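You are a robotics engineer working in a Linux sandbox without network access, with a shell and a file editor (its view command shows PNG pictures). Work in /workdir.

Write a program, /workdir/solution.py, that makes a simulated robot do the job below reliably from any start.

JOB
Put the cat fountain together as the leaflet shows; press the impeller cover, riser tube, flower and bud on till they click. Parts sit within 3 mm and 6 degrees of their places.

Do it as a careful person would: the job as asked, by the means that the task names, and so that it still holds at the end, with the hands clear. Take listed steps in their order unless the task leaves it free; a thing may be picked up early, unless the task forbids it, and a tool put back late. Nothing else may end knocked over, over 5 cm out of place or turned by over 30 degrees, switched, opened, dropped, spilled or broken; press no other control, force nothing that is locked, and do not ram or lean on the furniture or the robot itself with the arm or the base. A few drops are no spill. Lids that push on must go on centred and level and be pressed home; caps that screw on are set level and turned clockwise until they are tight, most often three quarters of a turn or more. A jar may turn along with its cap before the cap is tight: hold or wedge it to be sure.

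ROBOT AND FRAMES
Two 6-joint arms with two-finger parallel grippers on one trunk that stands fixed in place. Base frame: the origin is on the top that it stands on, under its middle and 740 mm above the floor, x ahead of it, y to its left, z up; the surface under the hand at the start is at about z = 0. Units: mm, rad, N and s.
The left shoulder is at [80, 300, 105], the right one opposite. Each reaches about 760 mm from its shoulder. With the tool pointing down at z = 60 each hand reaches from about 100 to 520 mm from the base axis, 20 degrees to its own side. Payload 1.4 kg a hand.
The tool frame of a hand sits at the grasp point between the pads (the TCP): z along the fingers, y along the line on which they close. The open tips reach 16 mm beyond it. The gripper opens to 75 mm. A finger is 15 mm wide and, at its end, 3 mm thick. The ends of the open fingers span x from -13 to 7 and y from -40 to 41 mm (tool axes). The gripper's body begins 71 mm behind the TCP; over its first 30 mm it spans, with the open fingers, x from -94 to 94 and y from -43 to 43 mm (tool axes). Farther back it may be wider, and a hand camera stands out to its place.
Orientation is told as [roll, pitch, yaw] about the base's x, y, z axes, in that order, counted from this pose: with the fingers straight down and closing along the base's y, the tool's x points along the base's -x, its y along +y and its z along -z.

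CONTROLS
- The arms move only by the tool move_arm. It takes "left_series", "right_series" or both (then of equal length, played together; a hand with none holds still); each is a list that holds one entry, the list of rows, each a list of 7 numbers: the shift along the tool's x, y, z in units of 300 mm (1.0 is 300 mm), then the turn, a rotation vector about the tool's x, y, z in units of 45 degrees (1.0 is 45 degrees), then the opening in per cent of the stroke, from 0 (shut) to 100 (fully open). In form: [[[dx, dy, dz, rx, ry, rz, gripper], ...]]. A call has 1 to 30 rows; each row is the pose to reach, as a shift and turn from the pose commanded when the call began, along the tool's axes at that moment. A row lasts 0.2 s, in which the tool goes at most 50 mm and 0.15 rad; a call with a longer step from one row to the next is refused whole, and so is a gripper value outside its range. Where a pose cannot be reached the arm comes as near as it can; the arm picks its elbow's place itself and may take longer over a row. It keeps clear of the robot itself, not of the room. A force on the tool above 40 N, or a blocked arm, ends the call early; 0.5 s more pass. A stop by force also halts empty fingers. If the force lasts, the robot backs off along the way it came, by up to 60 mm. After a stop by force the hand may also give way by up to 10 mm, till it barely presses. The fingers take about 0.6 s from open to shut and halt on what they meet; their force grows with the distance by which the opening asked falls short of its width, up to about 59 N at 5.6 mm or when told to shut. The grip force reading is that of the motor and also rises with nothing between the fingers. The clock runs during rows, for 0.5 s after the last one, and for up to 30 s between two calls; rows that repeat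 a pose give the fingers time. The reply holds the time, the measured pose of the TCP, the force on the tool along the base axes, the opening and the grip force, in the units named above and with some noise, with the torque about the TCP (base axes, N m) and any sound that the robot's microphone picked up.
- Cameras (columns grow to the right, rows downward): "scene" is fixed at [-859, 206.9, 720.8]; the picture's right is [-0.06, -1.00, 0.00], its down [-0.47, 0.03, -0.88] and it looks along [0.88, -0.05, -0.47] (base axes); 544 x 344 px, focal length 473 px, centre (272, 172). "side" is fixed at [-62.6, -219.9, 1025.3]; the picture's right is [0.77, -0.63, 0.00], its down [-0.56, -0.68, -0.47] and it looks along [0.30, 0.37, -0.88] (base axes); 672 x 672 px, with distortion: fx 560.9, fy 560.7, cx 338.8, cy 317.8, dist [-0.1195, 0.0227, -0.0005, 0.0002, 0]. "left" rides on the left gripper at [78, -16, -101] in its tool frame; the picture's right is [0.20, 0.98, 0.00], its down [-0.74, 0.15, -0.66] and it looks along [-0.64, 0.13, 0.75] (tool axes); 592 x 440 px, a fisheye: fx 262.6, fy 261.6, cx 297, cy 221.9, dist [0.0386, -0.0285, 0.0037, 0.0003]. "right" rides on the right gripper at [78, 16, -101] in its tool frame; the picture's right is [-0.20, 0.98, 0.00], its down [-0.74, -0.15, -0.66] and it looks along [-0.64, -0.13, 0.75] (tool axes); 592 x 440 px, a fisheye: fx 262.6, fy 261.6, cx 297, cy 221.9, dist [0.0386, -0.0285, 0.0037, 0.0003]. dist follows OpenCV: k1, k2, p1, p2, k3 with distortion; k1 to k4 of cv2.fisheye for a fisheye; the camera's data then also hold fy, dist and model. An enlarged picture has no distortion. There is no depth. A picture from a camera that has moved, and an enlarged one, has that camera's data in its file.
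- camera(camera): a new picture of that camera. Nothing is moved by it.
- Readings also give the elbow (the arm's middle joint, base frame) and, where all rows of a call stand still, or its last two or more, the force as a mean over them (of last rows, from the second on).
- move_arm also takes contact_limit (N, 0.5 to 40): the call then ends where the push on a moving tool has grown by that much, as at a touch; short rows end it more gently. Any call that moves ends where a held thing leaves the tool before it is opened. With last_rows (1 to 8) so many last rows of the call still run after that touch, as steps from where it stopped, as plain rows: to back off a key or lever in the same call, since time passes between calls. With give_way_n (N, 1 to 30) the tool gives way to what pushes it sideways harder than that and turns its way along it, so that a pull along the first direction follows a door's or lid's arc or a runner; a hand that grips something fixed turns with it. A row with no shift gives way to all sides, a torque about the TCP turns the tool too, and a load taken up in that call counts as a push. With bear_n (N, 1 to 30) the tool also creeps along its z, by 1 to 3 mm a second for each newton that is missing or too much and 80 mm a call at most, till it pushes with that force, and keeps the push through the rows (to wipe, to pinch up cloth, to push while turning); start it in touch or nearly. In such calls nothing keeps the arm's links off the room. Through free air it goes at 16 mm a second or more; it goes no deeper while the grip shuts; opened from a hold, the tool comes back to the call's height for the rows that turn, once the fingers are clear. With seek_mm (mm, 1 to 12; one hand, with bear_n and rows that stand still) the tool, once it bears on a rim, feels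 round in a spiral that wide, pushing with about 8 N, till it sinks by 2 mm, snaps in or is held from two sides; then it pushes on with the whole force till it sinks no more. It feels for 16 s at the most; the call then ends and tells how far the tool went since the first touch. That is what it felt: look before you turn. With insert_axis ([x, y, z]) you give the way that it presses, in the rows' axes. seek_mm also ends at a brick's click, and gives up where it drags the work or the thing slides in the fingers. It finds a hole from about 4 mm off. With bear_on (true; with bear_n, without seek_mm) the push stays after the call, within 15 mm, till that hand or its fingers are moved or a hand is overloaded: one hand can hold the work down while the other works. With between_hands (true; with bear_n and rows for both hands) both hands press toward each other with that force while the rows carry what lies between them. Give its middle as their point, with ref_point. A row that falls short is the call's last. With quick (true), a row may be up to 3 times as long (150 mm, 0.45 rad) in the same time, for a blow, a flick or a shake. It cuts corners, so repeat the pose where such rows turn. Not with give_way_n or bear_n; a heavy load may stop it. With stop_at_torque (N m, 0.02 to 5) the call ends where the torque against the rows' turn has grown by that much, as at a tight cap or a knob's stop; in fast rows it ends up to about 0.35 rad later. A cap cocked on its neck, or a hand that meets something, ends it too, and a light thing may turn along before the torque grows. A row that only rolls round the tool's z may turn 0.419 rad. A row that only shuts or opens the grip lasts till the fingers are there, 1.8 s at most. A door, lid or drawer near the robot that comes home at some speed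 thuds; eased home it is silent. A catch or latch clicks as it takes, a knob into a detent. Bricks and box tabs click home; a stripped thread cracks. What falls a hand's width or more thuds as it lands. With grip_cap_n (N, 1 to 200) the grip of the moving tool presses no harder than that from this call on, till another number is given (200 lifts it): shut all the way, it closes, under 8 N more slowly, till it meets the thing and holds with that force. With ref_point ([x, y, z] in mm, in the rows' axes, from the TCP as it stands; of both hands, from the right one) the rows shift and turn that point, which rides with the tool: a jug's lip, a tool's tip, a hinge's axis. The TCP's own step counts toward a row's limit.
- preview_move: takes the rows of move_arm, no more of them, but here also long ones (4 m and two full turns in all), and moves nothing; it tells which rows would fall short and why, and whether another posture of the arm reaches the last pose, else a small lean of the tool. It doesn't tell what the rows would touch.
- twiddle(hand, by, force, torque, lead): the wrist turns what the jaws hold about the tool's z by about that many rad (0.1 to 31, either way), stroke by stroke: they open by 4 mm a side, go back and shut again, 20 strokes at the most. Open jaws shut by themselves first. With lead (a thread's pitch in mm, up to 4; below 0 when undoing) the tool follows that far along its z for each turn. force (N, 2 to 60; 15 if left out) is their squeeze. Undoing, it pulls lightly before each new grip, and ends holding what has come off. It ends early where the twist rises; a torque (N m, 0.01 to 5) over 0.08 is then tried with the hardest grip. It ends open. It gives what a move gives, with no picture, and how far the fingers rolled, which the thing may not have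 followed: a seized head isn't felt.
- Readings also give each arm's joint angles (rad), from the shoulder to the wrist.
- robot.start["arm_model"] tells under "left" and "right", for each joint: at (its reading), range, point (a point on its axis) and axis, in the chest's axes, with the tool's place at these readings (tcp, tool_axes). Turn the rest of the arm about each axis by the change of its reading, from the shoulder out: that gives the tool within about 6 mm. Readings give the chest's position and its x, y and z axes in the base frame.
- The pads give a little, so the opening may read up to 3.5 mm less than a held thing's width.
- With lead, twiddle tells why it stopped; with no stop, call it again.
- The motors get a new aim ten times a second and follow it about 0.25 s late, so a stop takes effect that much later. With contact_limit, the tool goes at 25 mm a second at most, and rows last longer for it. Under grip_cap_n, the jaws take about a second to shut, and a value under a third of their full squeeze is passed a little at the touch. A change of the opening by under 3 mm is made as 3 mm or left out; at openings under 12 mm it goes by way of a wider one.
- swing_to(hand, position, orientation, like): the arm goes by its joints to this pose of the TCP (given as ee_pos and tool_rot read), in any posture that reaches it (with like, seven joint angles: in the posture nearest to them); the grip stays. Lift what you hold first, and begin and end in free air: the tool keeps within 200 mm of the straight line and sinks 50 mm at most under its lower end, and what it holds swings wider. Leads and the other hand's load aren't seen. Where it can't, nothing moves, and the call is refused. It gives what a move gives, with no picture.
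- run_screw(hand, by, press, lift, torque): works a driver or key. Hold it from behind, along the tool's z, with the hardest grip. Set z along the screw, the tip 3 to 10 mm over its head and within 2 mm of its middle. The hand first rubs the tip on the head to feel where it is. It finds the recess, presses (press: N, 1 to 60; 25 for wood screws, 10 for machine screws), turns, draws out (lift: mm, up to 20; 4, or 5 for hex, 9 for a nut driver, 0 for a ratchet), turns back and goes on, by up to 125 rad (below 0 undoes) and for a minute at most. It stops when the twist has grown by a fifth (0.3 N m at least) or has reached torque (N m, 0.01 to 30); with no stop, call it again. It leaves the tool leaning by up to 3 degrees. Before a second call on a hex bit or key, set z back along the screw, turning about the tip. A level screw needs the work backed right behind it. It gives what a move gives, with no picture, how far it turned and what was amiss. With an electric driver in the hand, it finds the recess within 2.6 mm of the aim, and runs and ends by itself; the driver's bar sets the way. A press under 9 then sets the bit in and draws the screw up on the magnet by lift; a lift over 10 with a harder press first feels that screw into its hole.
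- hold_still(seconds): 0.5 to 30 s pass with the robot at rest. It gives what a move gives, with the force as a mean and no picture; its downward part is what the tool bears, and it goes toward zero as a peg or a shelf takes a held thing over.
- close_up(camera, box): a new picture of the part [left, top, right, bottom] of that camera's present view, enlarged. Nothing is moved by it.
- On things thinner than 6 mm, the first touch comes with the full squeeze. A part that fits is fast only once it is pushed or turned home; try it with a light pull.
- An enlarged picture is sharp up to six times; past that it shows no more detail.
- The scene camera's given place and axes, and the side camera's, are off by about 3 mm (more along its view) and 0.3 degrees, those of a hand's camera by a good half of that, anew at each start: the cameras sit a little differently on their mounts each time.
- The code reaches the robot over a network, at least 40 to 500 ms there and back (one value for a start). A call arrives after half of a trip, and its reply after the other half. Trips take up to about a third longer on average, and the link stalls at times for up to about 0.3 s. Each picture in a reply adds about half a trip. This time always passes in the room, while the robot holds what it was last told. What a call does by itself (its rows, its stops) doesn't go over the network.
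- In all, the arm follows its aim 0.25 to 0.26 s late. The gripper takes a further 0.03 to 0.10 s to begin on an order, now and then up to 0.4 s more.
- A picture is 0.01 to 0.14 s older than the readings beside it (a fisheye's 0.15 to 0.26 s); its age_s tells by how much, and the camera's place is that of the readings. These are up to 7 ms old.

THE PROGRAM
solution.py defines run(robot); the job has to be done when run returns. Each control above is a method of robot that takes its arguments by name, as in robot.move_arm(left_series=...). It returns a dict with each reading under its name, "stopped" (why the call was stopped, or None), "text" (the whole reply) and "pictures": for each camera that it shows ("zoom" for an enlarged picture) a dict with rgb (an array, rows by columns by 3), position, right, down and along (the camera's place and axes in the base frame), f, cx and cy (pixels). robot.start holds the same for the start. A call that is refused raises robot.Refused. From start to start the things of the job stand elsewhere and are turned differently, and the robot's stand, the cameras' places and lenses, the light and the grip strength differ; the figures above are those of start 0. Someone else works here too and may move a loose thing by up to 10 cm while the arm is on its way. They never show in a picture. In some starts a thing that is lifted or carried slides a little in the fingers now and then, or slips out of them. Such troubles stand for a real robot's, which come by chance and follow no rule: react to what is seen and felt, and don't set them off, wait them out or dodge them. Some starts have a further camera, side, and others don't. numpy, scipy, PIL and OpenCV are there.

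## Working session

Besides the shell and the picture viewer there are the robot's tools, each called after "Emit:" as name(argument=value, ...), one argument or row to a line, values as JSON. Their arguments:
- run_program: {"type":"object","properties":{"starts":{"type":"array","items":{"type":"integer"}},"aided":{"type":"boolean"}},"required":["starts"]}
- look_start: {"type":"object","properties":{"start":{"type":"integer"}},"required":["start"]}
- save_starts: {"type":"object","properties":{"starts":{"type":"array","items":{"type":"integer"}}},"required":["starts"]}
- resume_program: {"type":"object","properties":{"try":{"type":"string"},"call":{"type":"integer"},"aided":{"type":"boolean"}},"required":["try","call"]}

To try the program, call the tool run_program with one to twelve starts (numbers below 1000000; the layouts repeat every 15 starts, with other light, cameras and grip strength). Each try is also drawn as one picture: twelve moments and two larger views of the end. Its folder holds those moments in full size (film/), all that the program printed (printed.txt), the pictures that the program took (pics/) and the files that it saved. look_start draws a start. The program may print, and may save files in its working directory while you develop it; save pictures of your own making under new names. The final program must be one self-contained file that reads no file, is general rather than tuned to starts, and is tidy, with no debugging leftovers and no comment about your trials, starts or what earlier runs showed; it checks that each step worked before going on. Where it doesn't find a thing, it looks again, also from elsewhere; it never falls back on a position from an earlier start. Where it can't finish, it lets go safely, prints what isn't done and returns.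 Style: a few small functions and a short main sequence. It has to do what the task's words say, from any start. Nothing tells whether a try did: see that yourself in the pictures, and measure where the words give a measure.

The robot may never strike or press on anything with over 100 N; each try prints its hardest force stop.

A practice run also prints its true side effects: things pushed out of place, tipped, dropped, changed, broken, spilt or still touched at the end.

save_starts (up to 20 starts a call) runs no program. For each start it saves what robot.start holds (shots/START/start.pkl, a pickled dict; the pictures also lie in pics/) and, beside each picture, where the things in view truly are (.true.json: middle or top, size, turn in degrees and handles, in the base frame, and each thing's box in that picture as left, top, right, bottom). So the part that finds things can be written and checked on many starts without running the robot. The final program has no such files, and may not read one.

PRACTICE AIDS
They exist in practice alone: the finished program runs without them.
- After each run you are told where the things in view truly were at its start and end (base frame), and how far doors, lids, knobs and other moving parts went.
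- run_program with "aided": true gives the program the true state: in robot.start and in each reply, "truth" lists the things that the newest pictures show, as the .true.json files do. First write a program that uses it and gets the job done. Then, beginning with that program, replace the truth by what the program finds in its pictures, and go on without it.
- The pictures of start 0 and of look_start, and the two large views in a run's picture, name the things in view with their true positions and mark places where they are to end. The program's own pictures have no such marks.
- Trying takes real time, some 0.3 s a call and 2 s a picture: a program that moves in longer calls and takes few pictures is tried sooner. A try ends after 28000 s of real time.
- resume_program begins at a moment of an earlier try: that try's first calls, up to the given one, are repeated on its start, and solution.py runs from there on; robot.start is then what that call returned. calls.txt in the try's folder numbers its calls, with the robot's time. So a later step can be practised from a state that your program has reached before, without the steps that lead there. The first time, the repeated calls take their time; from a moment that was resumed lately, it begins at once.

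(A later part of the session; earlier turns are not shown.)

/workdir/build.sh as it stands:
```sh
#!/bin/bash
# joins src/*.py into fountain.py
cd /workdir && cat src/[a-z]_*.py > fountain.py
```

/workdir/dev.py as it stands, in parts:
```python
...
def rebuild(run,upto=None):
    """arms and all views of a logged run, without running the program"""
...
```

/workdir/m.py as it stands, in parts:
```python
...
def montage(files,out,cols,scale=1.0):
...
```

```bash
cd /workdir && cat src/c_parts.py src/d_see.py src/e_tmp.py
```

```text
# ---------------------------------------------------------------- the parts

def slab(length, width, corner, low, high, wall=0, x=0, y=0, yaw=0, dome=0):
    """An upright prism with rounded corners, hollow if it has a wall. One without height is a marking."""
    return [(x, y, yaw, length / 2 - corner, width / 2 - corner, corner, low, high, wall or np.inf, dome)]


def disc(radius, low, high, inner=0, x=0, dome=0):
    return slab(2 * radius, 2 * radius, radius, low, high, inner and radius - inner, x, dome=dome)


def around(count, shape, centre=0, phase=0):
    """Copies of the shape, evenly spaced round a point on the x axis."""
    return [(*apply(place(centre, yaw=turn), np.array([x, y, 0]))[:2], yaw + turn, *rest)
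            for x, y, yaw, *rest in shape for turn in (np.arange(count) + phase) * 2 * np.pi / count]


def sieve(z):
    return around(2, disc(1.8, z, z, x=54) + around(6, disc(1.8, z, z, x=9), 54) + around(12, disc(1.8, z, z, x=18), 54))


SHAPES = {
    'basin': slab(190, 150, 30, 0, 96, 4) + slab(182, 142, 26, 0, 8)
    + around(2, slab(7, 88, 0, 8, 66, x=87.5) + slab(38.5, 7, 0, 8, 66, y=67.5))
    + around(2, slab(3, 50, 0, 8, 16, x=39.5) + slab(29, 3, 0, 8, 16, x=26.5, y=23.5) + slab(29, 3, 0, 8, 16, x=26.5, y=-23.5), -21),
    'pump': slab(74, 42, 6, 0, 30) + disc(11.7, 30, 35, 7, x=-15) + disc(6, 30, 41.5, x=21) + disc(4, 44.5, 44.5, x=21),
    'impeller': disc(6, 0, 16.5) + disc(10, 16.5, 18.5) + disc(3, 18.5, 27.5) + around(3, slab(20, 1.6, 0, 18.5, 27.5)),
    'cover': disc(16, 0, 19) + disc(15.5, 19, 21) + around(6, disc(1.4, 21, 21, x=5)) + around(12, disc(1.4, 21, 21, x=10.5)),
    'sleeve': disc(23.5, 0.5, 23.5, 16.7),
    'tube': disc(9, 0, 94, 6.3),
    'deck': slab(179, 139, 24, 0, 4) + disc(16, 4, 22, 9.6) + around(2, disc(27.7, 4, 9, 25.5, x=54)) + sieve(4.2),
    'filter': disc(24.4, 0, 15.5) + disc(21, 16.2, 16.2) + disc(5.2, 16.3, 16.3),
    'dish': slab(194, 154, 32, 6, 16, 2) + slab(190, 150, 30, 6, 9.3) + disc(16, 9.3, 25, 9.6) + sieve(9.4),
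    'flower': disc(13, 0, 15) + disc(16, 15, 19) + around(8, disc(9.5, 15, 19, x=17.5), phase=0.5)
    + disc(6, 19, 27) + disc(4.4, 29, 29),
    'bud': disc(11.5, 0, 18, dome=8.5),
    'stand': slab(130, 60, 0, 0, 5.5) + disc(10, 5.5, 12.5, 7.2, x=-32) + disc(5, 5.5, 24, x=32),
}


def depth(shape, points):
    """How far the points lie outside the shape."""
    px, py, pz = np.moveaxis(points, -1, 0)[..., None]
    x, y, yaw, a, b, r, low, high, wall, dome = shape[shape[:, 7] > shape[:, 6]].T
    u = abs((px - x) * np.cos(yaw) + (py - y) * np.sin(yaw)) - a
    v = abs((py - y) * np.cos(yaw) - (px - x) * np.sin(yaw)) - b
    side = np.hypot(np.maximum(u, 0), np.maximum(v, 0)) + np.minimum(np.maximum(u, v), 0) - r
    u, v = np.maximum(side, -side - wall), np.maximum(low - pz, pz - high + dome)
    return (np.hypot(np.maximum(u, 0), np.maximum(v, 0)) + np.minimum(np.maximum(u, v), 0)).min(-1)


def rim(a, b, r, count):
    """Points round a rounded rectangle, each with the way out."""
    for k in range(count):
        out, then = (np.array([np.cos(t), np.sin(t), 0]) for t in (k + np.array([0.5, 1.5])) * 2 * np.pi / count)
        corner, run = np.sign(out) * [a, b, 0], (np.sign(then) - np.sign(out)) * [a, b, 0]
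        if r or count > 40:
            yield corner + r * out, out
        for share in np.linspace(0, 1, int(1.6 * norm(run) ** 0.5) + 2)[1:-1] if count <= 40 else ():
            yield corner + r * unit(out + then) + share * run, unit(out + then)


def outline(shape):
    """Points on a shape's sharp edges, with their direction, and on its sides, with the way that these face."""
    found, none = [], np.zeros(3)
    for x, y, yaw, a, b, r, low, high, wall, dome in shape:
        own = []
        for radius, sign in [(r, 1), (r - wall, -1)][:1 + (wall < np.inf)]:
            for p, out in rim(a, b, radius, 4 * int(np.clip(radius, 1, 10))):
                for z, inward in {high: -1, low: 1}.items() if not dome else [(low, 1)]:
                    own.append((p + z * UP, np.cross(UP, out), none, sign * out + inward * UP))
        for p, out in rim(a, b, r, 48):
            own += [(p + z * UP, none, out, out) for z in np.linspace(low, high - dome, int(1.6 * (high - low) ** 0.5))[1:-1]]
            own += [(p * np.cos(t) + (high - dome + dome * np.sin(t)) * UP, none,
                     unit(dome * np.cos(t) * out + r * np.sin(t) * UP), out) for t in np.arange(0.04, 1.5, 0.07) if dome]
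        found += list(apply(place(yaw=yaw), np.array(own)) + [(x, y, 0), none, none, none])
    points, along, facing, beside = np.array(found).transpose(1, 0, 2)
    bare = depth(shape, points + 0.3 * beside) > 0
    return points[bare], along[bare], facing[bare]


class Part:
    """A thing in the room: its shape and where it is."""

    def __init__(self, kind, T, shape=None):
        self.kind, self.pose, self.shape = kind, T, np.array(shape or SHAPES[kind], float)
        self.outline = outline(self.shape)
        self.height = self.shape[:, 7].max()
        self.radius = norm(self.outline[0] - self.height / 2 * UP, axis=1).max()

    def middle(self):
        return apply(self.pose, self.height / 2 * UP)


def distance(parts, points, most=60):
    """How far each point lies from the nearest of the parts."""
    least = np.full(points.shape[:-1], float(most))
    for part in parts:
        near = norm(points - part.middle(), axis=-1) < part.radius + most
        if near.any():
            least[near] = np.minimum(least[near], depth(part.shape, apply(inv(part.pose), points[near])))
    return least


def in_sight(parts, points, eye):
    """Which of the points no part hides from the eye."""
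    gone, free = np.full(len(points), 0.7), np.ones(len(points), bool)
    way, length = unit(eye - points), norm(eye - points, axis=1)
    for _ in range(40):
        on = np.flatnonzero(free & (gone < length))
        if not len(on):
            break
        gap = distance(parts, points[on] + way[on] * gone[on, None])
        free[on], gone[on] = gap > -0.08, gone[on] + np.maximum(gap, 1 + 0.04 * gone[on])
    return free


# ---------------------------------------------------------------- measuring

def edges_in(view, part, parts):
    """The part's edge points that the view shows, and their directions, in the part's frame."""
    points, along, facing = part.outline
    sight = unit(apply(inv(part.pose), view.pose[:3, 3]) - points)
    keep = np.flatnonzero(abs((facing * sight).sum(1)) <= np.where(facing[:, 2] > 0, 0.04, 0.066 * norm(sight[:, :2], axis=1)))
    keep = keep[view.shows(apply(part.pose, points[keep]))]
    keep = keep[in_sight(parts, apply(part.pose, points[keep]), view.pose[:3, 3])]
    return points[keep], (along + np.cross(facing, sight))[keep]


def trace(view, part, parts, reach):
    """Seeks up to reach mm across each of the part's edges for the four strongest steps in colour.

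    Returns how each edge point moves with the part's pose, the steps' offsets (mm) and weights, and a pixel's size.
    """
    points, along = edges_in(view, part, parts)
    spots = view.project(apply(part.pose, points))
    along = unit(view.project(apply(part.pose, points + 0.01 * along)) - spots)
    across = along[:, ::-1] * [1, -1]
    slope = np.stack([((view.project(apply(part.pose, points + 0.01 * e)) - spots) * across).sum(1) for e in np.eye(3)], 1)
    pixel, slope = 0.01 / norm(slope, axis=1), unit(slope)
    step = np.maximum(reach / 30 / pixel, 0.4)[:, None]
    image = view.tones(0.6 * max(np.median([*step.flat, 1]), 1.2))
    line = spots[:, None] + (step * np.arange(-32, 33))[..., None] * across[:, None]
    colour = sum(sample(image, line + k * (np.maximum(step, 1) * along)[:, None]) for k in (-1.5, 0, 1.5)) / 3
    change = norm(colour[:, 2:] - colour[:, :-2], axis=2)
    before, here, after = change[:, :-2], change[:, 1:-1], change[:, 2:]
    offset = (np.arange(-30, 31) + 0.5 * (after - before) / np.maximum(2 * here - before - after, 1e-6)) * step
    weight = here ** 2 / (here ** 2 + 0.2 ** 2) * (here > before) * (here >= after) * (abs(offset) < reach / pixel[:, None] + 2)
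    best = np.argsort(-weight, axis=1)[:, :4]
    return (np.c_[slope, np.cross(points, slope)], np.take_along_axis(offset, best, 1) * pixel[:, None],
            np.take_along_axis(weight, best, 1), pixel)


def likeness(part, view, parts, moves, blur):
    """For each of the moves of the part (twists in its frame), how well the view's edges run along its own."""
    points, along = edges_in(view, part, parts)
    points, along = points[::1 + len(points) // 250], along[::1 + len(points) // 250]
    turns = Rotation.from_rotvec(moves[:, 3:]).as_matrix().transpose(0, 2, 1)
    spots, ahead = (view.project(apply(part.pose, p @ turns + moves[:, None, :3])) for p in (points, points + 0.01 * along))
    size = max(blur * view.lens['f'] / norm(part.middle() - view.pose[:3, 3]), 0.7)
    grain = sample(cv2.GaussianBlur(view.grain(), (0, 0), size), spots) * size
    return ((grain @ [1, -1j]) * (unit(ahead - spots) @ [1, 1j]) ** 2).real.sum(1)


def fit(part, views, parts, spread, frame=None):
    """Moves the part till its edges lie on those in the views. Returns the share of them that is found there.

    spread tells how far it may be off: mm along and degrees about the axes of frame (its own, if none is given).
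    """
    start, rng, parts = part.pose, np.random.default_rng(0), [part] + [p for p in parts if p is not part]
    F = np.eye(4) if frame is None else inv(start) @ frame
    basis = np.array([twist(F @ pose(*(1e-4 * e).reshape(2, 3)) @ inv(F)) * 1e4
                      for e in np.diag(np.r_[spread[:3], np.radians(spread[3:])])]).T
    doubt, best = max(*spread[:3], np.radians(max(spread[3:5])) * part.radius), np.zeros((1, 6))
    for share in (1, 0.3, 0.1)[:2 + (doubt > 2.5)]:
        tries = np.vstack([best, (best + share * rng.normal(size=(1 + int(2000 / len(views) / len(best)), *best.shape))).reshape(-1, 6)])
        score = sum(likeness(part, view, parts, tries @ basis.T, max(doubt * share / 3, 0.25)) for view in views)
        best = tries[np.argsort(score.max() * (tries ** 2).sum(1) / 100 - score)[:10]]
    x = best[0]
    part.pose = start @ pose(*(basis @ x).reshape(2, 3))
    for reach in (2.5, 1):
        slope, offset, weight, pixel = (np.concatenate(v) for v in zip(*(trace(v, part, parts, reach) for v in views)))
        if len(pixel) < 12:
            part.pose = start
            return 0
        slope = slope @ np.array([twist(inv(part.pose) @ start @ pose(*(basis @ (x + 1e-4 * e)).reshape(2, 3))) for e in np.eye(6)]).T * 1e4
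        offset, width = offset + (slope @ x)[:, None], np.hypot(reach / 12, 0.6 * pixel)
        for blur in (4, 4, 3, 3, 2, 2, 2, 2, 3):
            share = weight / (1 + ((offset - (slope @ x)[:, None]) / (blur * width[:, None])) ** 2) ** 2
            target, trust = offset[np.arange(len(share)), share.argmax(1)], share.max(1) / width ** 2 / 6
            x = np.linalg.solve(slope.T * trust @ slope + np.eye(6), slope.T @ (trust * target))
        part.pose = start @ pose(*(basis @ x).reshape(2, 3))
    return share.max(1).mean()


def matches(views):
    """Features that two views share: the two views' numbers and the two rays, for each."""
    sift, features, found = cv2.SIFT_create(1200, contrastThreshold=0.02), [], []
    for view in views:
        keys, codes = sift.detectAndCompute(cv2.cvtColor(view.rgb, cv2.COLOR_RGB2GRAY), None)
        ways = rays(view.lens, np.array([key.pt for key in keys]) - 0.25)
        keep = view.shows(apply(view.pose, ways))
        features.append((ways[keep], np.sqrt(codes / codes.sum(1, keepdims=True))[keep]))
    for (i, (u, a)), (j, (v, b)) in itertools.combinations(enumerate(features), 2):
        if min(len(u), len(v)) < 8:
            continue
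        alike = a @ b.T
        other, (second, first) = alike.argmax(1), 1 - np.sort(alike, 1)[:, -2:].T
        v = v[other]
        skew = np.cross(u @ views[i].pose[:3, :3].T, v @ views[j].pose[:3, :3].T) @ unit((views[i].pose - views[j].pose)[:3, 3])
        good = (first < 0.6 * second) & (alike.argmax(0)[other] == np.arange(len(u))) & (abs(skew) < 0.2)
        found += [(i, j, p, q) for p, q in zip(u[good], v[good])]
    return [np.array(column) for column in zip(*found)]


CROWD, TRUST = 15, 1


def calibrate(arms, views):
    """Finds the arms' errors: those with which the rays to shared features meet."""
    i, j, u, v = matches(views)
    crowd = 1 + np.bincount(i * len(views) + j)[i * len(views) + j] / CROWD

    def misses(x):
        for arm, sizes in zip(arms, x.reshape(2, -1)):
            arm.correct(sizes)
        for view in views:
            view.pose = view.arm.hand(view.links) @ view.arm.mount
        C = np.array([view.pose for view in views])
        p, q, base = np.einsum('nab,nb->na', C[i, :3, :3], u), np.einsum('nab,nb->na', C[j, :3, :3], v), (C[i] - C[j])[:, :3, 3]
        return (np.cross(p, q) * base).sum(1) / np.hypot(norm(np.cross(base, p), axis=1), norm(np.cross(base, q), axis=1))

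    x = np.zeros(36)
    for scale in np.r_[np.geomspace(0.08, 0.002, 22), [0.002] * 4]:
        miss = misses(x)
        slope = np.array([misses(x + 1e-4 * e) - miss for e in np.eye(36)]) * 1e4
        trust = 1 / (1 + (miss / scale) ** 2) ** 2 / (TRUST * scale) ** 2 / crowd
        x -= np.linalg.solve(slope * trust @ slope.T + np.eye(36), slope @ (trust * miss) + x)
    return int((abs(misses(x)) < 0.003).sum())


SURVEY=[(0,-.1,-.2,-.15,0,0),(.6,-.47,.28,-.31,.1,-1.1),(.16,-.33,-.27,-.12,.17,-1.9),(-.76,-.2,.25,-.2,.67,-1.9),(-.6,-.2,0,-.15,-.3,-.3),(-.34,-.26,.07,-.23,.26,1.2),(.6,-.3,.2,-.2,-.6,1.85),(-.55,.5,-1.08,-.12,.21,1.9),(-.83,-.06,0,-.3,-.27,1.85),(-.89,-.03,.06,-.28,.37,1.6)]
PARK=(.1,-.4,.15,-.15,0,0)
```

```bash
cd /workdir && cat dev.py && cat solution.py
```

```text
"""Development helpers: logging proxy and replay."""
import os,pickle,cv2,time,numpy as np,glob
np.set_printoptions(precision=2,suppress=True,linewidth=170)
cv2.setNumThreads(1)
def pack(r):
    r=dict(r);r['pictures']={k:{**p,'rgb':cv2.imencode('.jpg',np.ascontiguousarray(p['rgb'][...,::-1]),[cv2.IMWRITE_JPEG_QUALITY,96,cv2.IMWRITE_JPEG_SAMPLING_FACTOR,cv2.IMWRITE_JPEG_SAMPLING_FACTOR_444])[1]} for k,p in (r.get('pictures') or {}).items()};return r
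def unpack(r):
    r=dict(r);r['pictures']={k:{**p,'rgb':cv2.imdecode(p['rgb'],1)[...,::-1].copy()} for k,p in r['pictures'].items()};return r
class Logged:
    def __init__(s,robot):
        s.robot=robot;s.start=robot.start;s.Refused=robot.Refused;s.n=0;s.truth={};s.keep('start',{},robot.start)
    def keep(s,name,kw,r):
        with open('log%02d.pkl'%(s.n//200),'ab') as f: pickle.dump((name,kw,pack(r) if isinstance(r,dict) else r),f)
        if isinstance(r,dict) and r.get('truth') and r.get('pictures'):
            for n in {t['name'] for t in r['truth']}: s.truth[n]=[t for t in r['truth'] if t['name']==n]
    def __getattr__(s,name):
        def call(**kw):
            s.n+=1
            try: r=getattr(s.robot,name)(**kw)
            except s.Refused as e: s.keep(name,kw,str(e));raise
            s.keep(name,kw,r);return r
        return call
def load(run):
    L=[]
    for fn in sorted(glob.glob(f'/workdir/runs/{run}/log??.pkl')):
        with open(fn,'rb') as f:
            while True:
                try:L.append(pickle.load(f))
                except EOFError:break
    return L
class End(BaseException):pass
class Replay:
    class Refused(Exception):pass
    def __init__(s,run): s.L=load(run);s.start=unpack(s.L[0][2]);s.n=0
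    def __getattr__(s,name):
        def call(**kw):
            s.n+=1
            if s.n>=len(s.L) or s.L[s.n][0]!=name: raise End(f'{s.n} {name}')
            if isinstance(s.L[s.n][2],str): raise s.Refused(s.L[s.n][2])
            return unpack(s.L[s.n][2])
        return call
NAMES={'fountain basin':'basin','fountain pump':'pump','pump impeller':'impeller','impeller cover':'cover','sponge sleeve':'sleeve','riser tube':'tube','filter deck':'deck','carbon filter':'filter','drinking dish':'dish','flower spout':'flower','flower bud':'bud','drying stand':'stand','leaflet':'leaflet'}
def truths(L):
    out=[]
    for _,_,r in L:
        for t in (r.get('truth') or []) if isinstance(r,dict) and r.get('pictures') else []:
            n=NAMES.get(t['name'],t['name']);out=[o for o in out if o[0]!=n or n=='filter' and np.linalg.norm(np.subtract(o[1]['centre'],t['centre']))>30]+[(n,t)]
    return out
def rebuild(run,upto=None):
    """arms and all views of a logged run, without running the program"""
    import fountain as F
    R=Replay(run);A={n:F.Arm(R,n) for n in('left','right')};V=[]
    for k,(n,kw,r) in enumerate(R.L[:upto]):
        if k==0 or isinstance(r,str):continue
        if n=='swing_to': a=A[kw['hand']];a.aim=F.angles(F.inv(a.foot)@F.pose(kw['position'],F.Rotation.from_euler('xyz',kw['orientation']).as_rotvec()));a.read(r)
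        elif n=='move_arm':
            a=A['left' if 'left_series' in kw else 'right'];v=np.array(kw[a.name+'_series'][0][-1][:6])*[-300,300,-300,-np.pi/4,np.pi/4,-np.pi/4];a.aim=F.angles(F.chain(a.aim)[0]@F.pose(v[:3],v[3:]));a.read(r)
            if r['stopped'] or not np.isfinite(a.aim).all():a.aim=a.q
        elif n in('camera','close_up') and kw['camera'] in A:
            V.append(F.View(A[kw['camera']],list(unpack(r)['pictures'].values())[0]));V[-1].n=k;V[-1].truth=r.get('truth')
    return R,list(A.values()),V
def tpose(t,z=None):
    import fountain as F
    return F.place(*t['centre'][:2],t['centre'][2]-t['size'][2]/2 if z is None else z,np.radians(t['yaw']))
def overlay(v,parts,scale=1,only=None,gamma=1):
    import fountain as F
    im=cv2.resize((255*(v.rgb[...,::-1]/255.)**gamma).astype(np.uint8),None,fx=scale,fy=scale,interpolation=cv2.INTER_CUBIC if scale>=1 else cv2.INTER_AREA)
    for p in only or parts:
        for u in (v.project(F.apply(p.pose,F.edges_in(v,p,parts)[0]))+.5)*scale-.5: cv2.circle(im,tuple(np.int32(u*16)),14,(0,0,255),-1,cv2.LINE_AA,4)
    return im
import sys
sys.path.insert(0,'/workdir')
from fountain import *
import dev
def run(robot):
    sys.stdout=open('out.txt','w',buffering=1)
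    robot=dev.Logged(robot);arms=[Arm(robot,n) for n in('left','right')];V=[]
    for a in arms:
        a.mirror=np.array([a.side,1,1,1,a.side,a.side]);a.swing(a.q+[0,-.15,-.05,0,0,0]);a.follow([PARK*a.mirror])
    for a in arms:
        for q in SURVEY: a.follow([q*a.mirror]);V.append(a.look())
        a.follow([PARK*a.mirror])
    calibrate(arms,V)
    P=[Part(dev.NAMES[n],dev.tpose(t)) for n,ts in robot.truth.items() for t in ts if n!='leaflet']
    for a in arms:
        for p in sorted(P,key=lambda p:p.pose[1,3]):
            if p.pose[1,3]*a.side<0:continue
            d=p.pose[:2,3]-a.foot[:2,3];az=np.arctan2(d[1],d[0])
            for roll,tilt,off in((0,0,70),(1.3,.25,-40),(-1.3,.4,-130)):
                best=None
                for back in range(0,200,20):
                    for lean in(0,.1,.2,.3):
                        T=place(*p.pose[:2,3],140,az)@pose((-back,0,0),(0,-lean,0))@place(yaw=roll)@pose((off,0,0),(0,-tilt,0));T[2,3]=140;q=a.solve(T,.06)
                        if best is None and q is not None and T[0,3]<440:best=q
                if best is None:continue
                a.follow([best]);a.look(p.middle(),p.radius+12);print(robot.n,p.kind)
        a.follow([PARK*a.mirror])
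```

View /workdir/start0/pics/000_side.png

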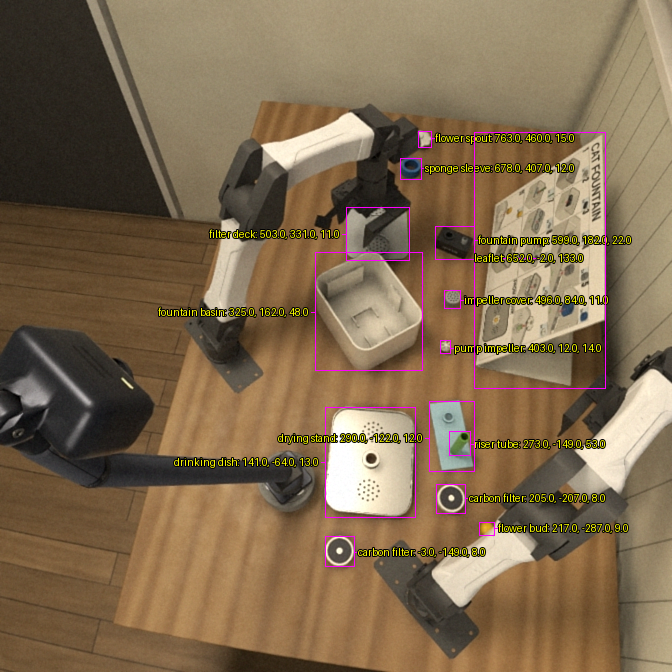

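View /workdir/v/lay.png

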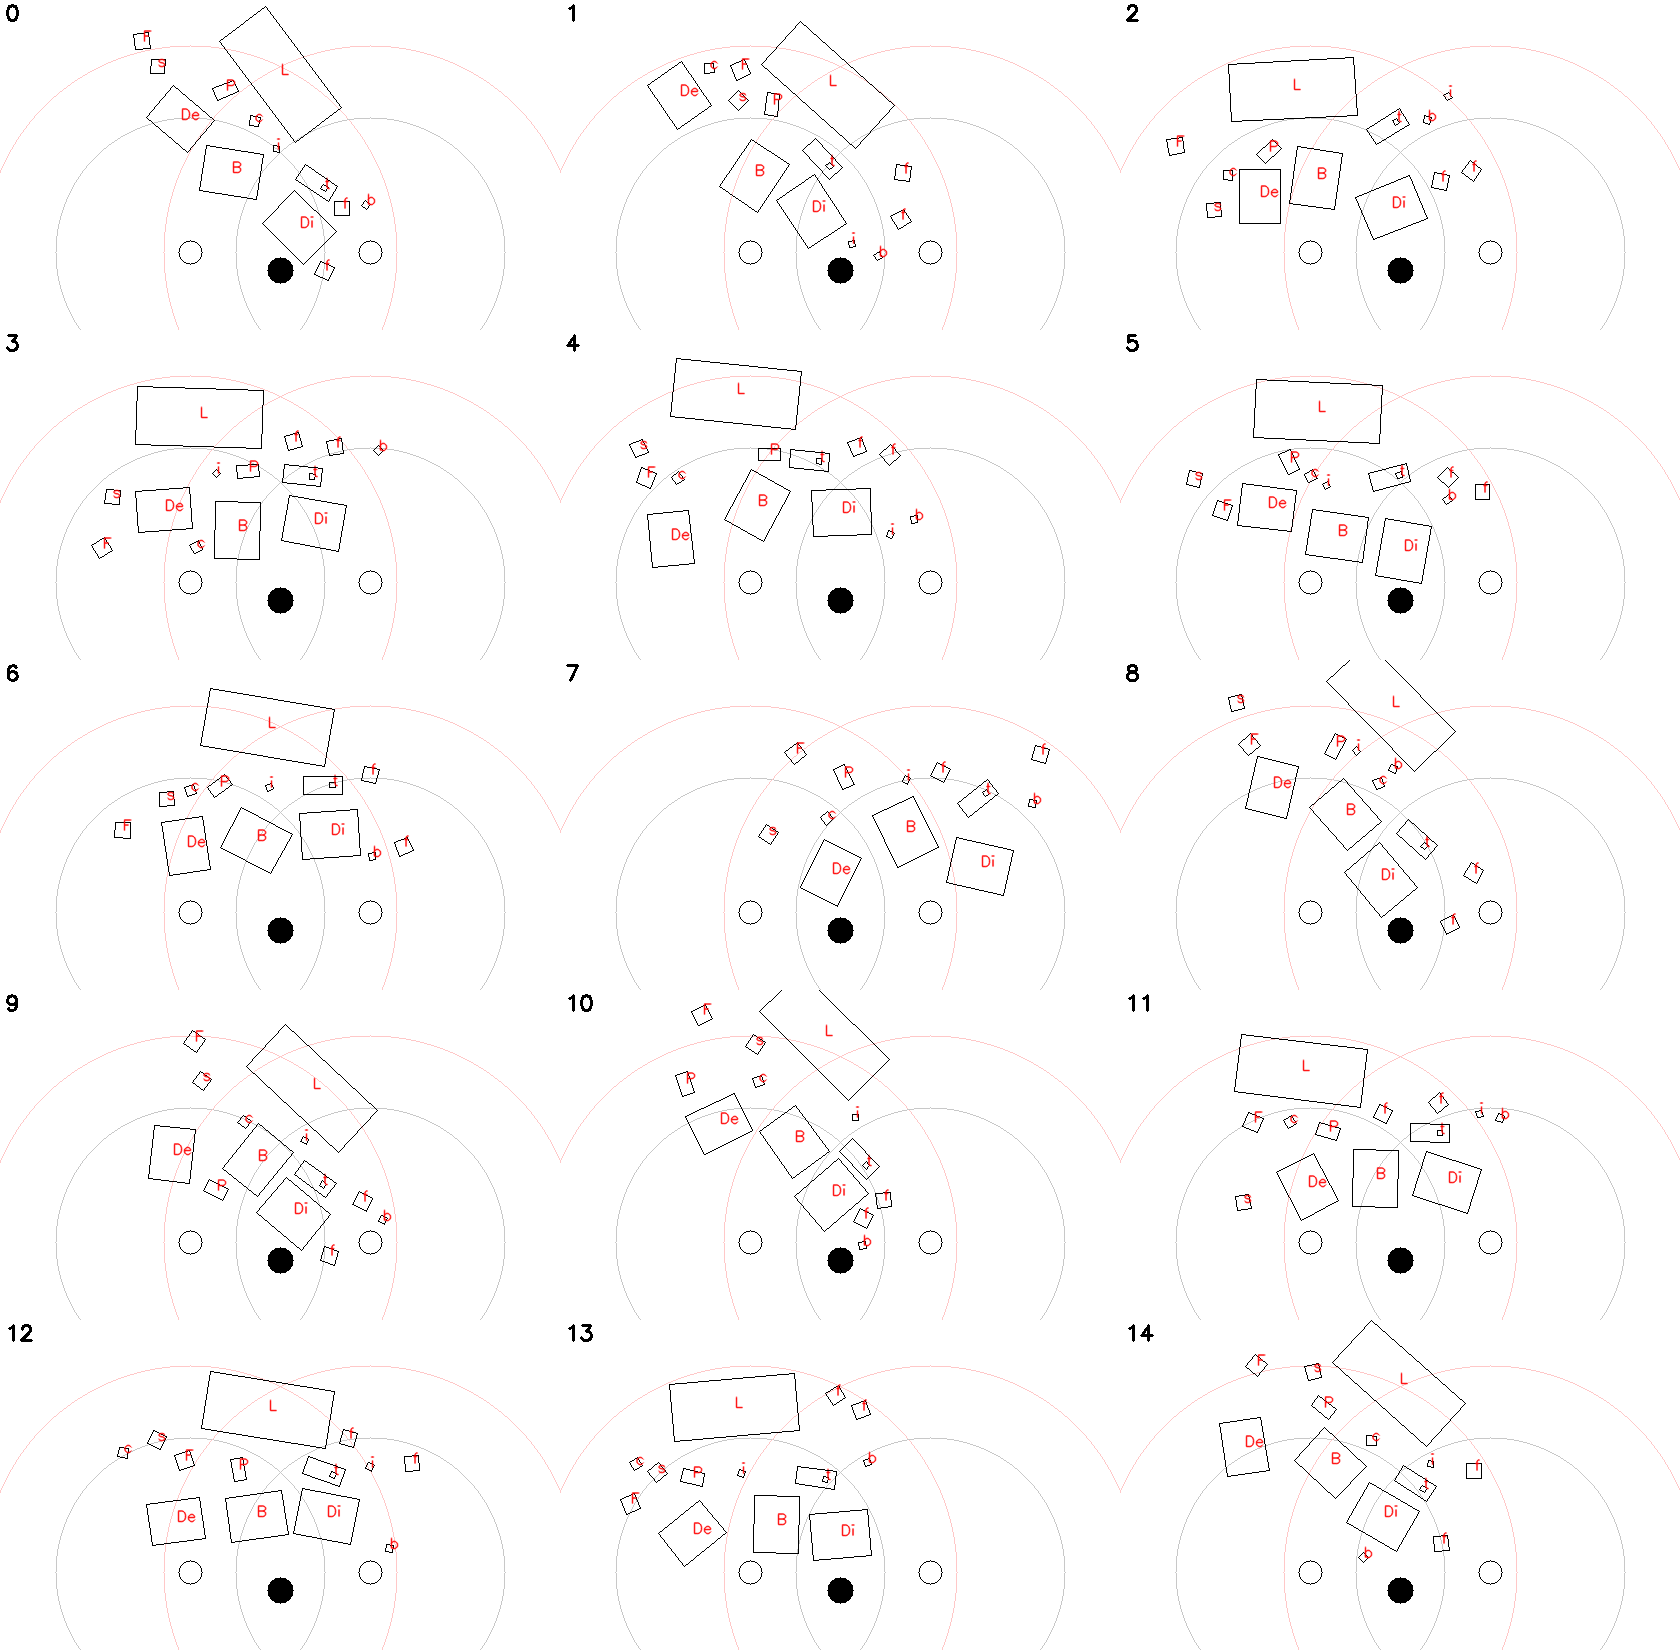

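```bash
cd /workdir && cat lay.py m.py t.py && ls shots runs v && cat shots/0/pics/*side.true.json | head -c 3000; ls shots/0 shots/0/pics
```

```text
import json,glob,numpy as np,cv2
from m import montage
def layout(s):
    D={}
    for f in glob.glob(f'shots/{s}/**/*.true.json',recursive=True):
        j=json.load(open(f));j=j if isinstance(j,list) else j.get('things',j)
        for t in j: D[(t['name'],tuple(t['centre']))]=t
    return list(D.values())
if __name__=='__main__':
    ims=[]
    for s in range(15):
        im=np.full((330,560,3),255,np.uint8);k=.3
        P=lambda x,y:(int(280-y*k),int(270-x*k))
        for y in(300,-300):
            cv2.circle(im,P(60,y),int(450*k),(200,200,200));cv2.circle(im,P(60,y),int(690*k),(200,200,255));cv2.circle(im,P(60,y),12,0)
        cv2.circle(im,P(0,0),13,0,-1)
        for t in layout(s):
            c=t['centre'];sz=t['size'];b=cv2.boxPoints(((c[0],c[1]),(sz[0],sz[1]),t['yaw']))
            cv2.polylines(im,[np.array([P(*p) for p in b])],True,(0,0,0));n=t['name']
            n={'fountain basin':'B','fountain pump':'P','pump impeller':'i','impeller cover':'c','sponge sleeve':'s','riser tube':'t','filter deck':'De','carbon filter':'f','drinking dish':'Di','flower spout':'F','flower bud':'b','drying stand':'','leaflet':'L'}.get(n,n)
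            cv2.putText(im,n,P(c[0],c[1]),0,.5,(0,0,255),1,cv2.LINE_AA)
        cv2.putText(im,str(s),(5,20),0,.7,0,2);ims.append(im)
    montage(ims,'v/lay.png',3)
import cv2, numpy as np, sys
def montage(files,out,cols,scale=1.0):
    ims=[cv2.imread(f) if isinstance(f,str) else f for f in files]
    ims=[cv2.resize(i,None,fx=scale,fy=scale,interpolation=cv2.INTER_AREA if scale<1 else cv2.INTER_CUBIC) for i in ims]
    h=max(i.shape[0] for i in ims); w=max(i.shape[1] for i in ims)
    rows=(len(ims)+cols-1)//cols
    M=np.zeros((rows*h,cols*w,3),np.uint8)
    for k,i in enumerate(ims):
        M[k//cols*h:k//cols*h+i.shape[0],k%cols*w:k%cols*w+i.shape[1]]=i
    cv2.imwrite(out,M)
if __name__=='__main__':
    montage(sys.argv[4:],sys.argv[1],int(sys.argv[2]),float(sys.argv[3]))
import pickle, json, glob
for s in range(15):
    d=pickle.load(open(f'shots/{s}/start.pkl','rb'))
    T={}
    for f in glob.glob(f'shots/{s}/pics/*.true.json'):
        for t in json.load(open(f))['things']:
            T[(t['name'],tuple(t['centre']))]=t
    print('START',s,list(d['pictures']), d['left_ee_pos'], d['right_ee_pos'], d['chest position'])
    for k in sorted(T):
        t=T[k]; print('   ',t['name'],t['centre'],t['size'],t['yaw'],t['tilt'],t['foot_top_z'])
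runs:
002_start0
003_start1
004_start0
005_start7
006_start21
006_start4
006_start6
007_start0
007_start6
007_start7
008_start7
009_start30
010_start30
011_start31
011_start32
011_start33
011_start34
011_start35
011_start36
011_start37
011_start38
011_start39
011_start40
011_start43
011_start44
012_start41
013_start42

shots:
0
1
10
11
12
13
14
2
3
4
5
6
7
8
9

v:
a.png
b.png
lay.png
scenes.png
sides.png
sides2.png
{"time_s": 0.0, "things": [{"name": "fountain basin", "centre": [325.0, 162.0, 48.0], "size": [190.0, 150.0, 96.0], "yaw": 81.0, "tilt": 0, "foot_top_z": [0.0, 96.0], "box": [315, 252, 422, 370]}, {"name": "fountain pump", "centre": [599.0, 182.0, 22.0], "size": [74.0, 42.0, 44.0], "yaw": -67.0, "tilt": 0, "foot_top_z": [0.0, 44.0], "box": [435, 226, 474, 259]}, {"name": "pump impeller", "centre": [403.0, 12.0, 14.0], "size": [20.0, 20.0, 28.0], "yaw": 173.0, "tilt": 0, "foot_top_z": [0.0, 28.0], "box": [440, 340, 450, 353]}, {"name": "sponge sleeve", "centre": [678.0, 407.0, 12.0], "size": [47.0, 47.0, 24.0], "yaw": -2.0, "tilt": 0, "foot_top_z": [0.0, 24.0], "box": [400, 158, 421, 179]}, {"name": "filter deck", "centre": [503.0, 331.0, 11.0], "size": [179.0, 139.0, 22.0], "yaw": -130.0, "tilt": 0, "foot_top_z": [0.0, 22.0], "box": [346, 207, 409, 260]}, {"name": "carbon filter", "centre": [205.0, -207.0, 8.0], "size": [49.0, 49.0, 16.0], "yaw": 1.0, "tilt": 0, "foot_top_z": [0.0, 16.0], "box": [436, 484, 465, 513]}, {"name": "carbon filter", "centre": [-3.0, -149.0, 8.0], "size": [49.0, 49.0, 16.0], "yaw": 156.0, "tilt": 0, "foot_top_z": [0.0, 16.0], "box": [325, 536, 354, 566]}, {"name": "drinking dish", "centre": [141.0, -64.0, 13.0], "size": [194.0, 154.0, 25.0], "yaw": -135.0, "tilt": 0, "foot_top_z": [0.0, 25.0], "box": [325, 407, 415, 517]}, {"name": "impeller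 cover", "centre": [496.0, 84.0, 11.0], "size": [32.0, 32.0, 21.0], "yaw": -98.0, "tilt": 0, "foot_top_z": [0.0, 21.0], "box": [444, 290, 460, 308]}, {"name": "riser tube", "centre": [273.0, -149.0, 53.0], "size": [18.0, 18.0, 94.0], "yaw": -123.0, "tilt": 0, "foot_top_z": [6.0, 100.0], "box": [449, 431, 470, 455]}, {"name": "flower spout", "centre": [763.0, 460.0, 15.0], "size": [52.0, 52.0, 29.0], "yaw": -174.0, "tilt": 0, "foot_top_z": [0.0, 29.0], "box": [418, 131, 431, 147]}, {"name": "flower bud", "centre": [217.0, -287.0, 9.0], "size": [23.0, 23.0, 18.0], "yaw": -126.0, "tilt": 0, "foot_top_z": [0.0, 18.0], "box": [479, 522, 494, 535]}, {"name": "drying stand", "centre": [290.0, -122.0, 12.0], "size": [130.0, 60.0, 24.0], "yaw": -123.0, "tilt": 0, "foot_top_z": [0.0, 24.0], "box": [429, 401, 474, 471]}, {"name": "leaflet", "centre": [652.0, -2.0, 133.0], "size": [420.0, 193.0, 265.0], "yaw": -143.0, "tilt": 0, "foot_top_z": [0.0, 265.0], "box": [474, 132, 605, 388]}]}shots/0:
pics
start.pkl

shots/0/pics:
000_left.json
000_left.png
000_left.true.json
000_right.json
000_right.png
000_right.true.json
000_scene.json
000_scene.png
000_scene.true.json
000_side.json
000_side.png
000_side.true.json
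```

```bash
cd /workdir && export OMP_NUM_THREADS=1 && ./build.sh && python -c "
import dev,m,cv2
R,A,V=dev.rebuild('011_start40')
m.montage([v.rgb[...,::-1] for v in V],'v/a.png',5,.66)
R,A,V=dev.rebuild('013_start42')
m.montage([cv2.resize(v.rgb[...,::-1],(240,240)) for v in V[20:]],'v/b.png',8,1)
"
```

```text
(no output)
```

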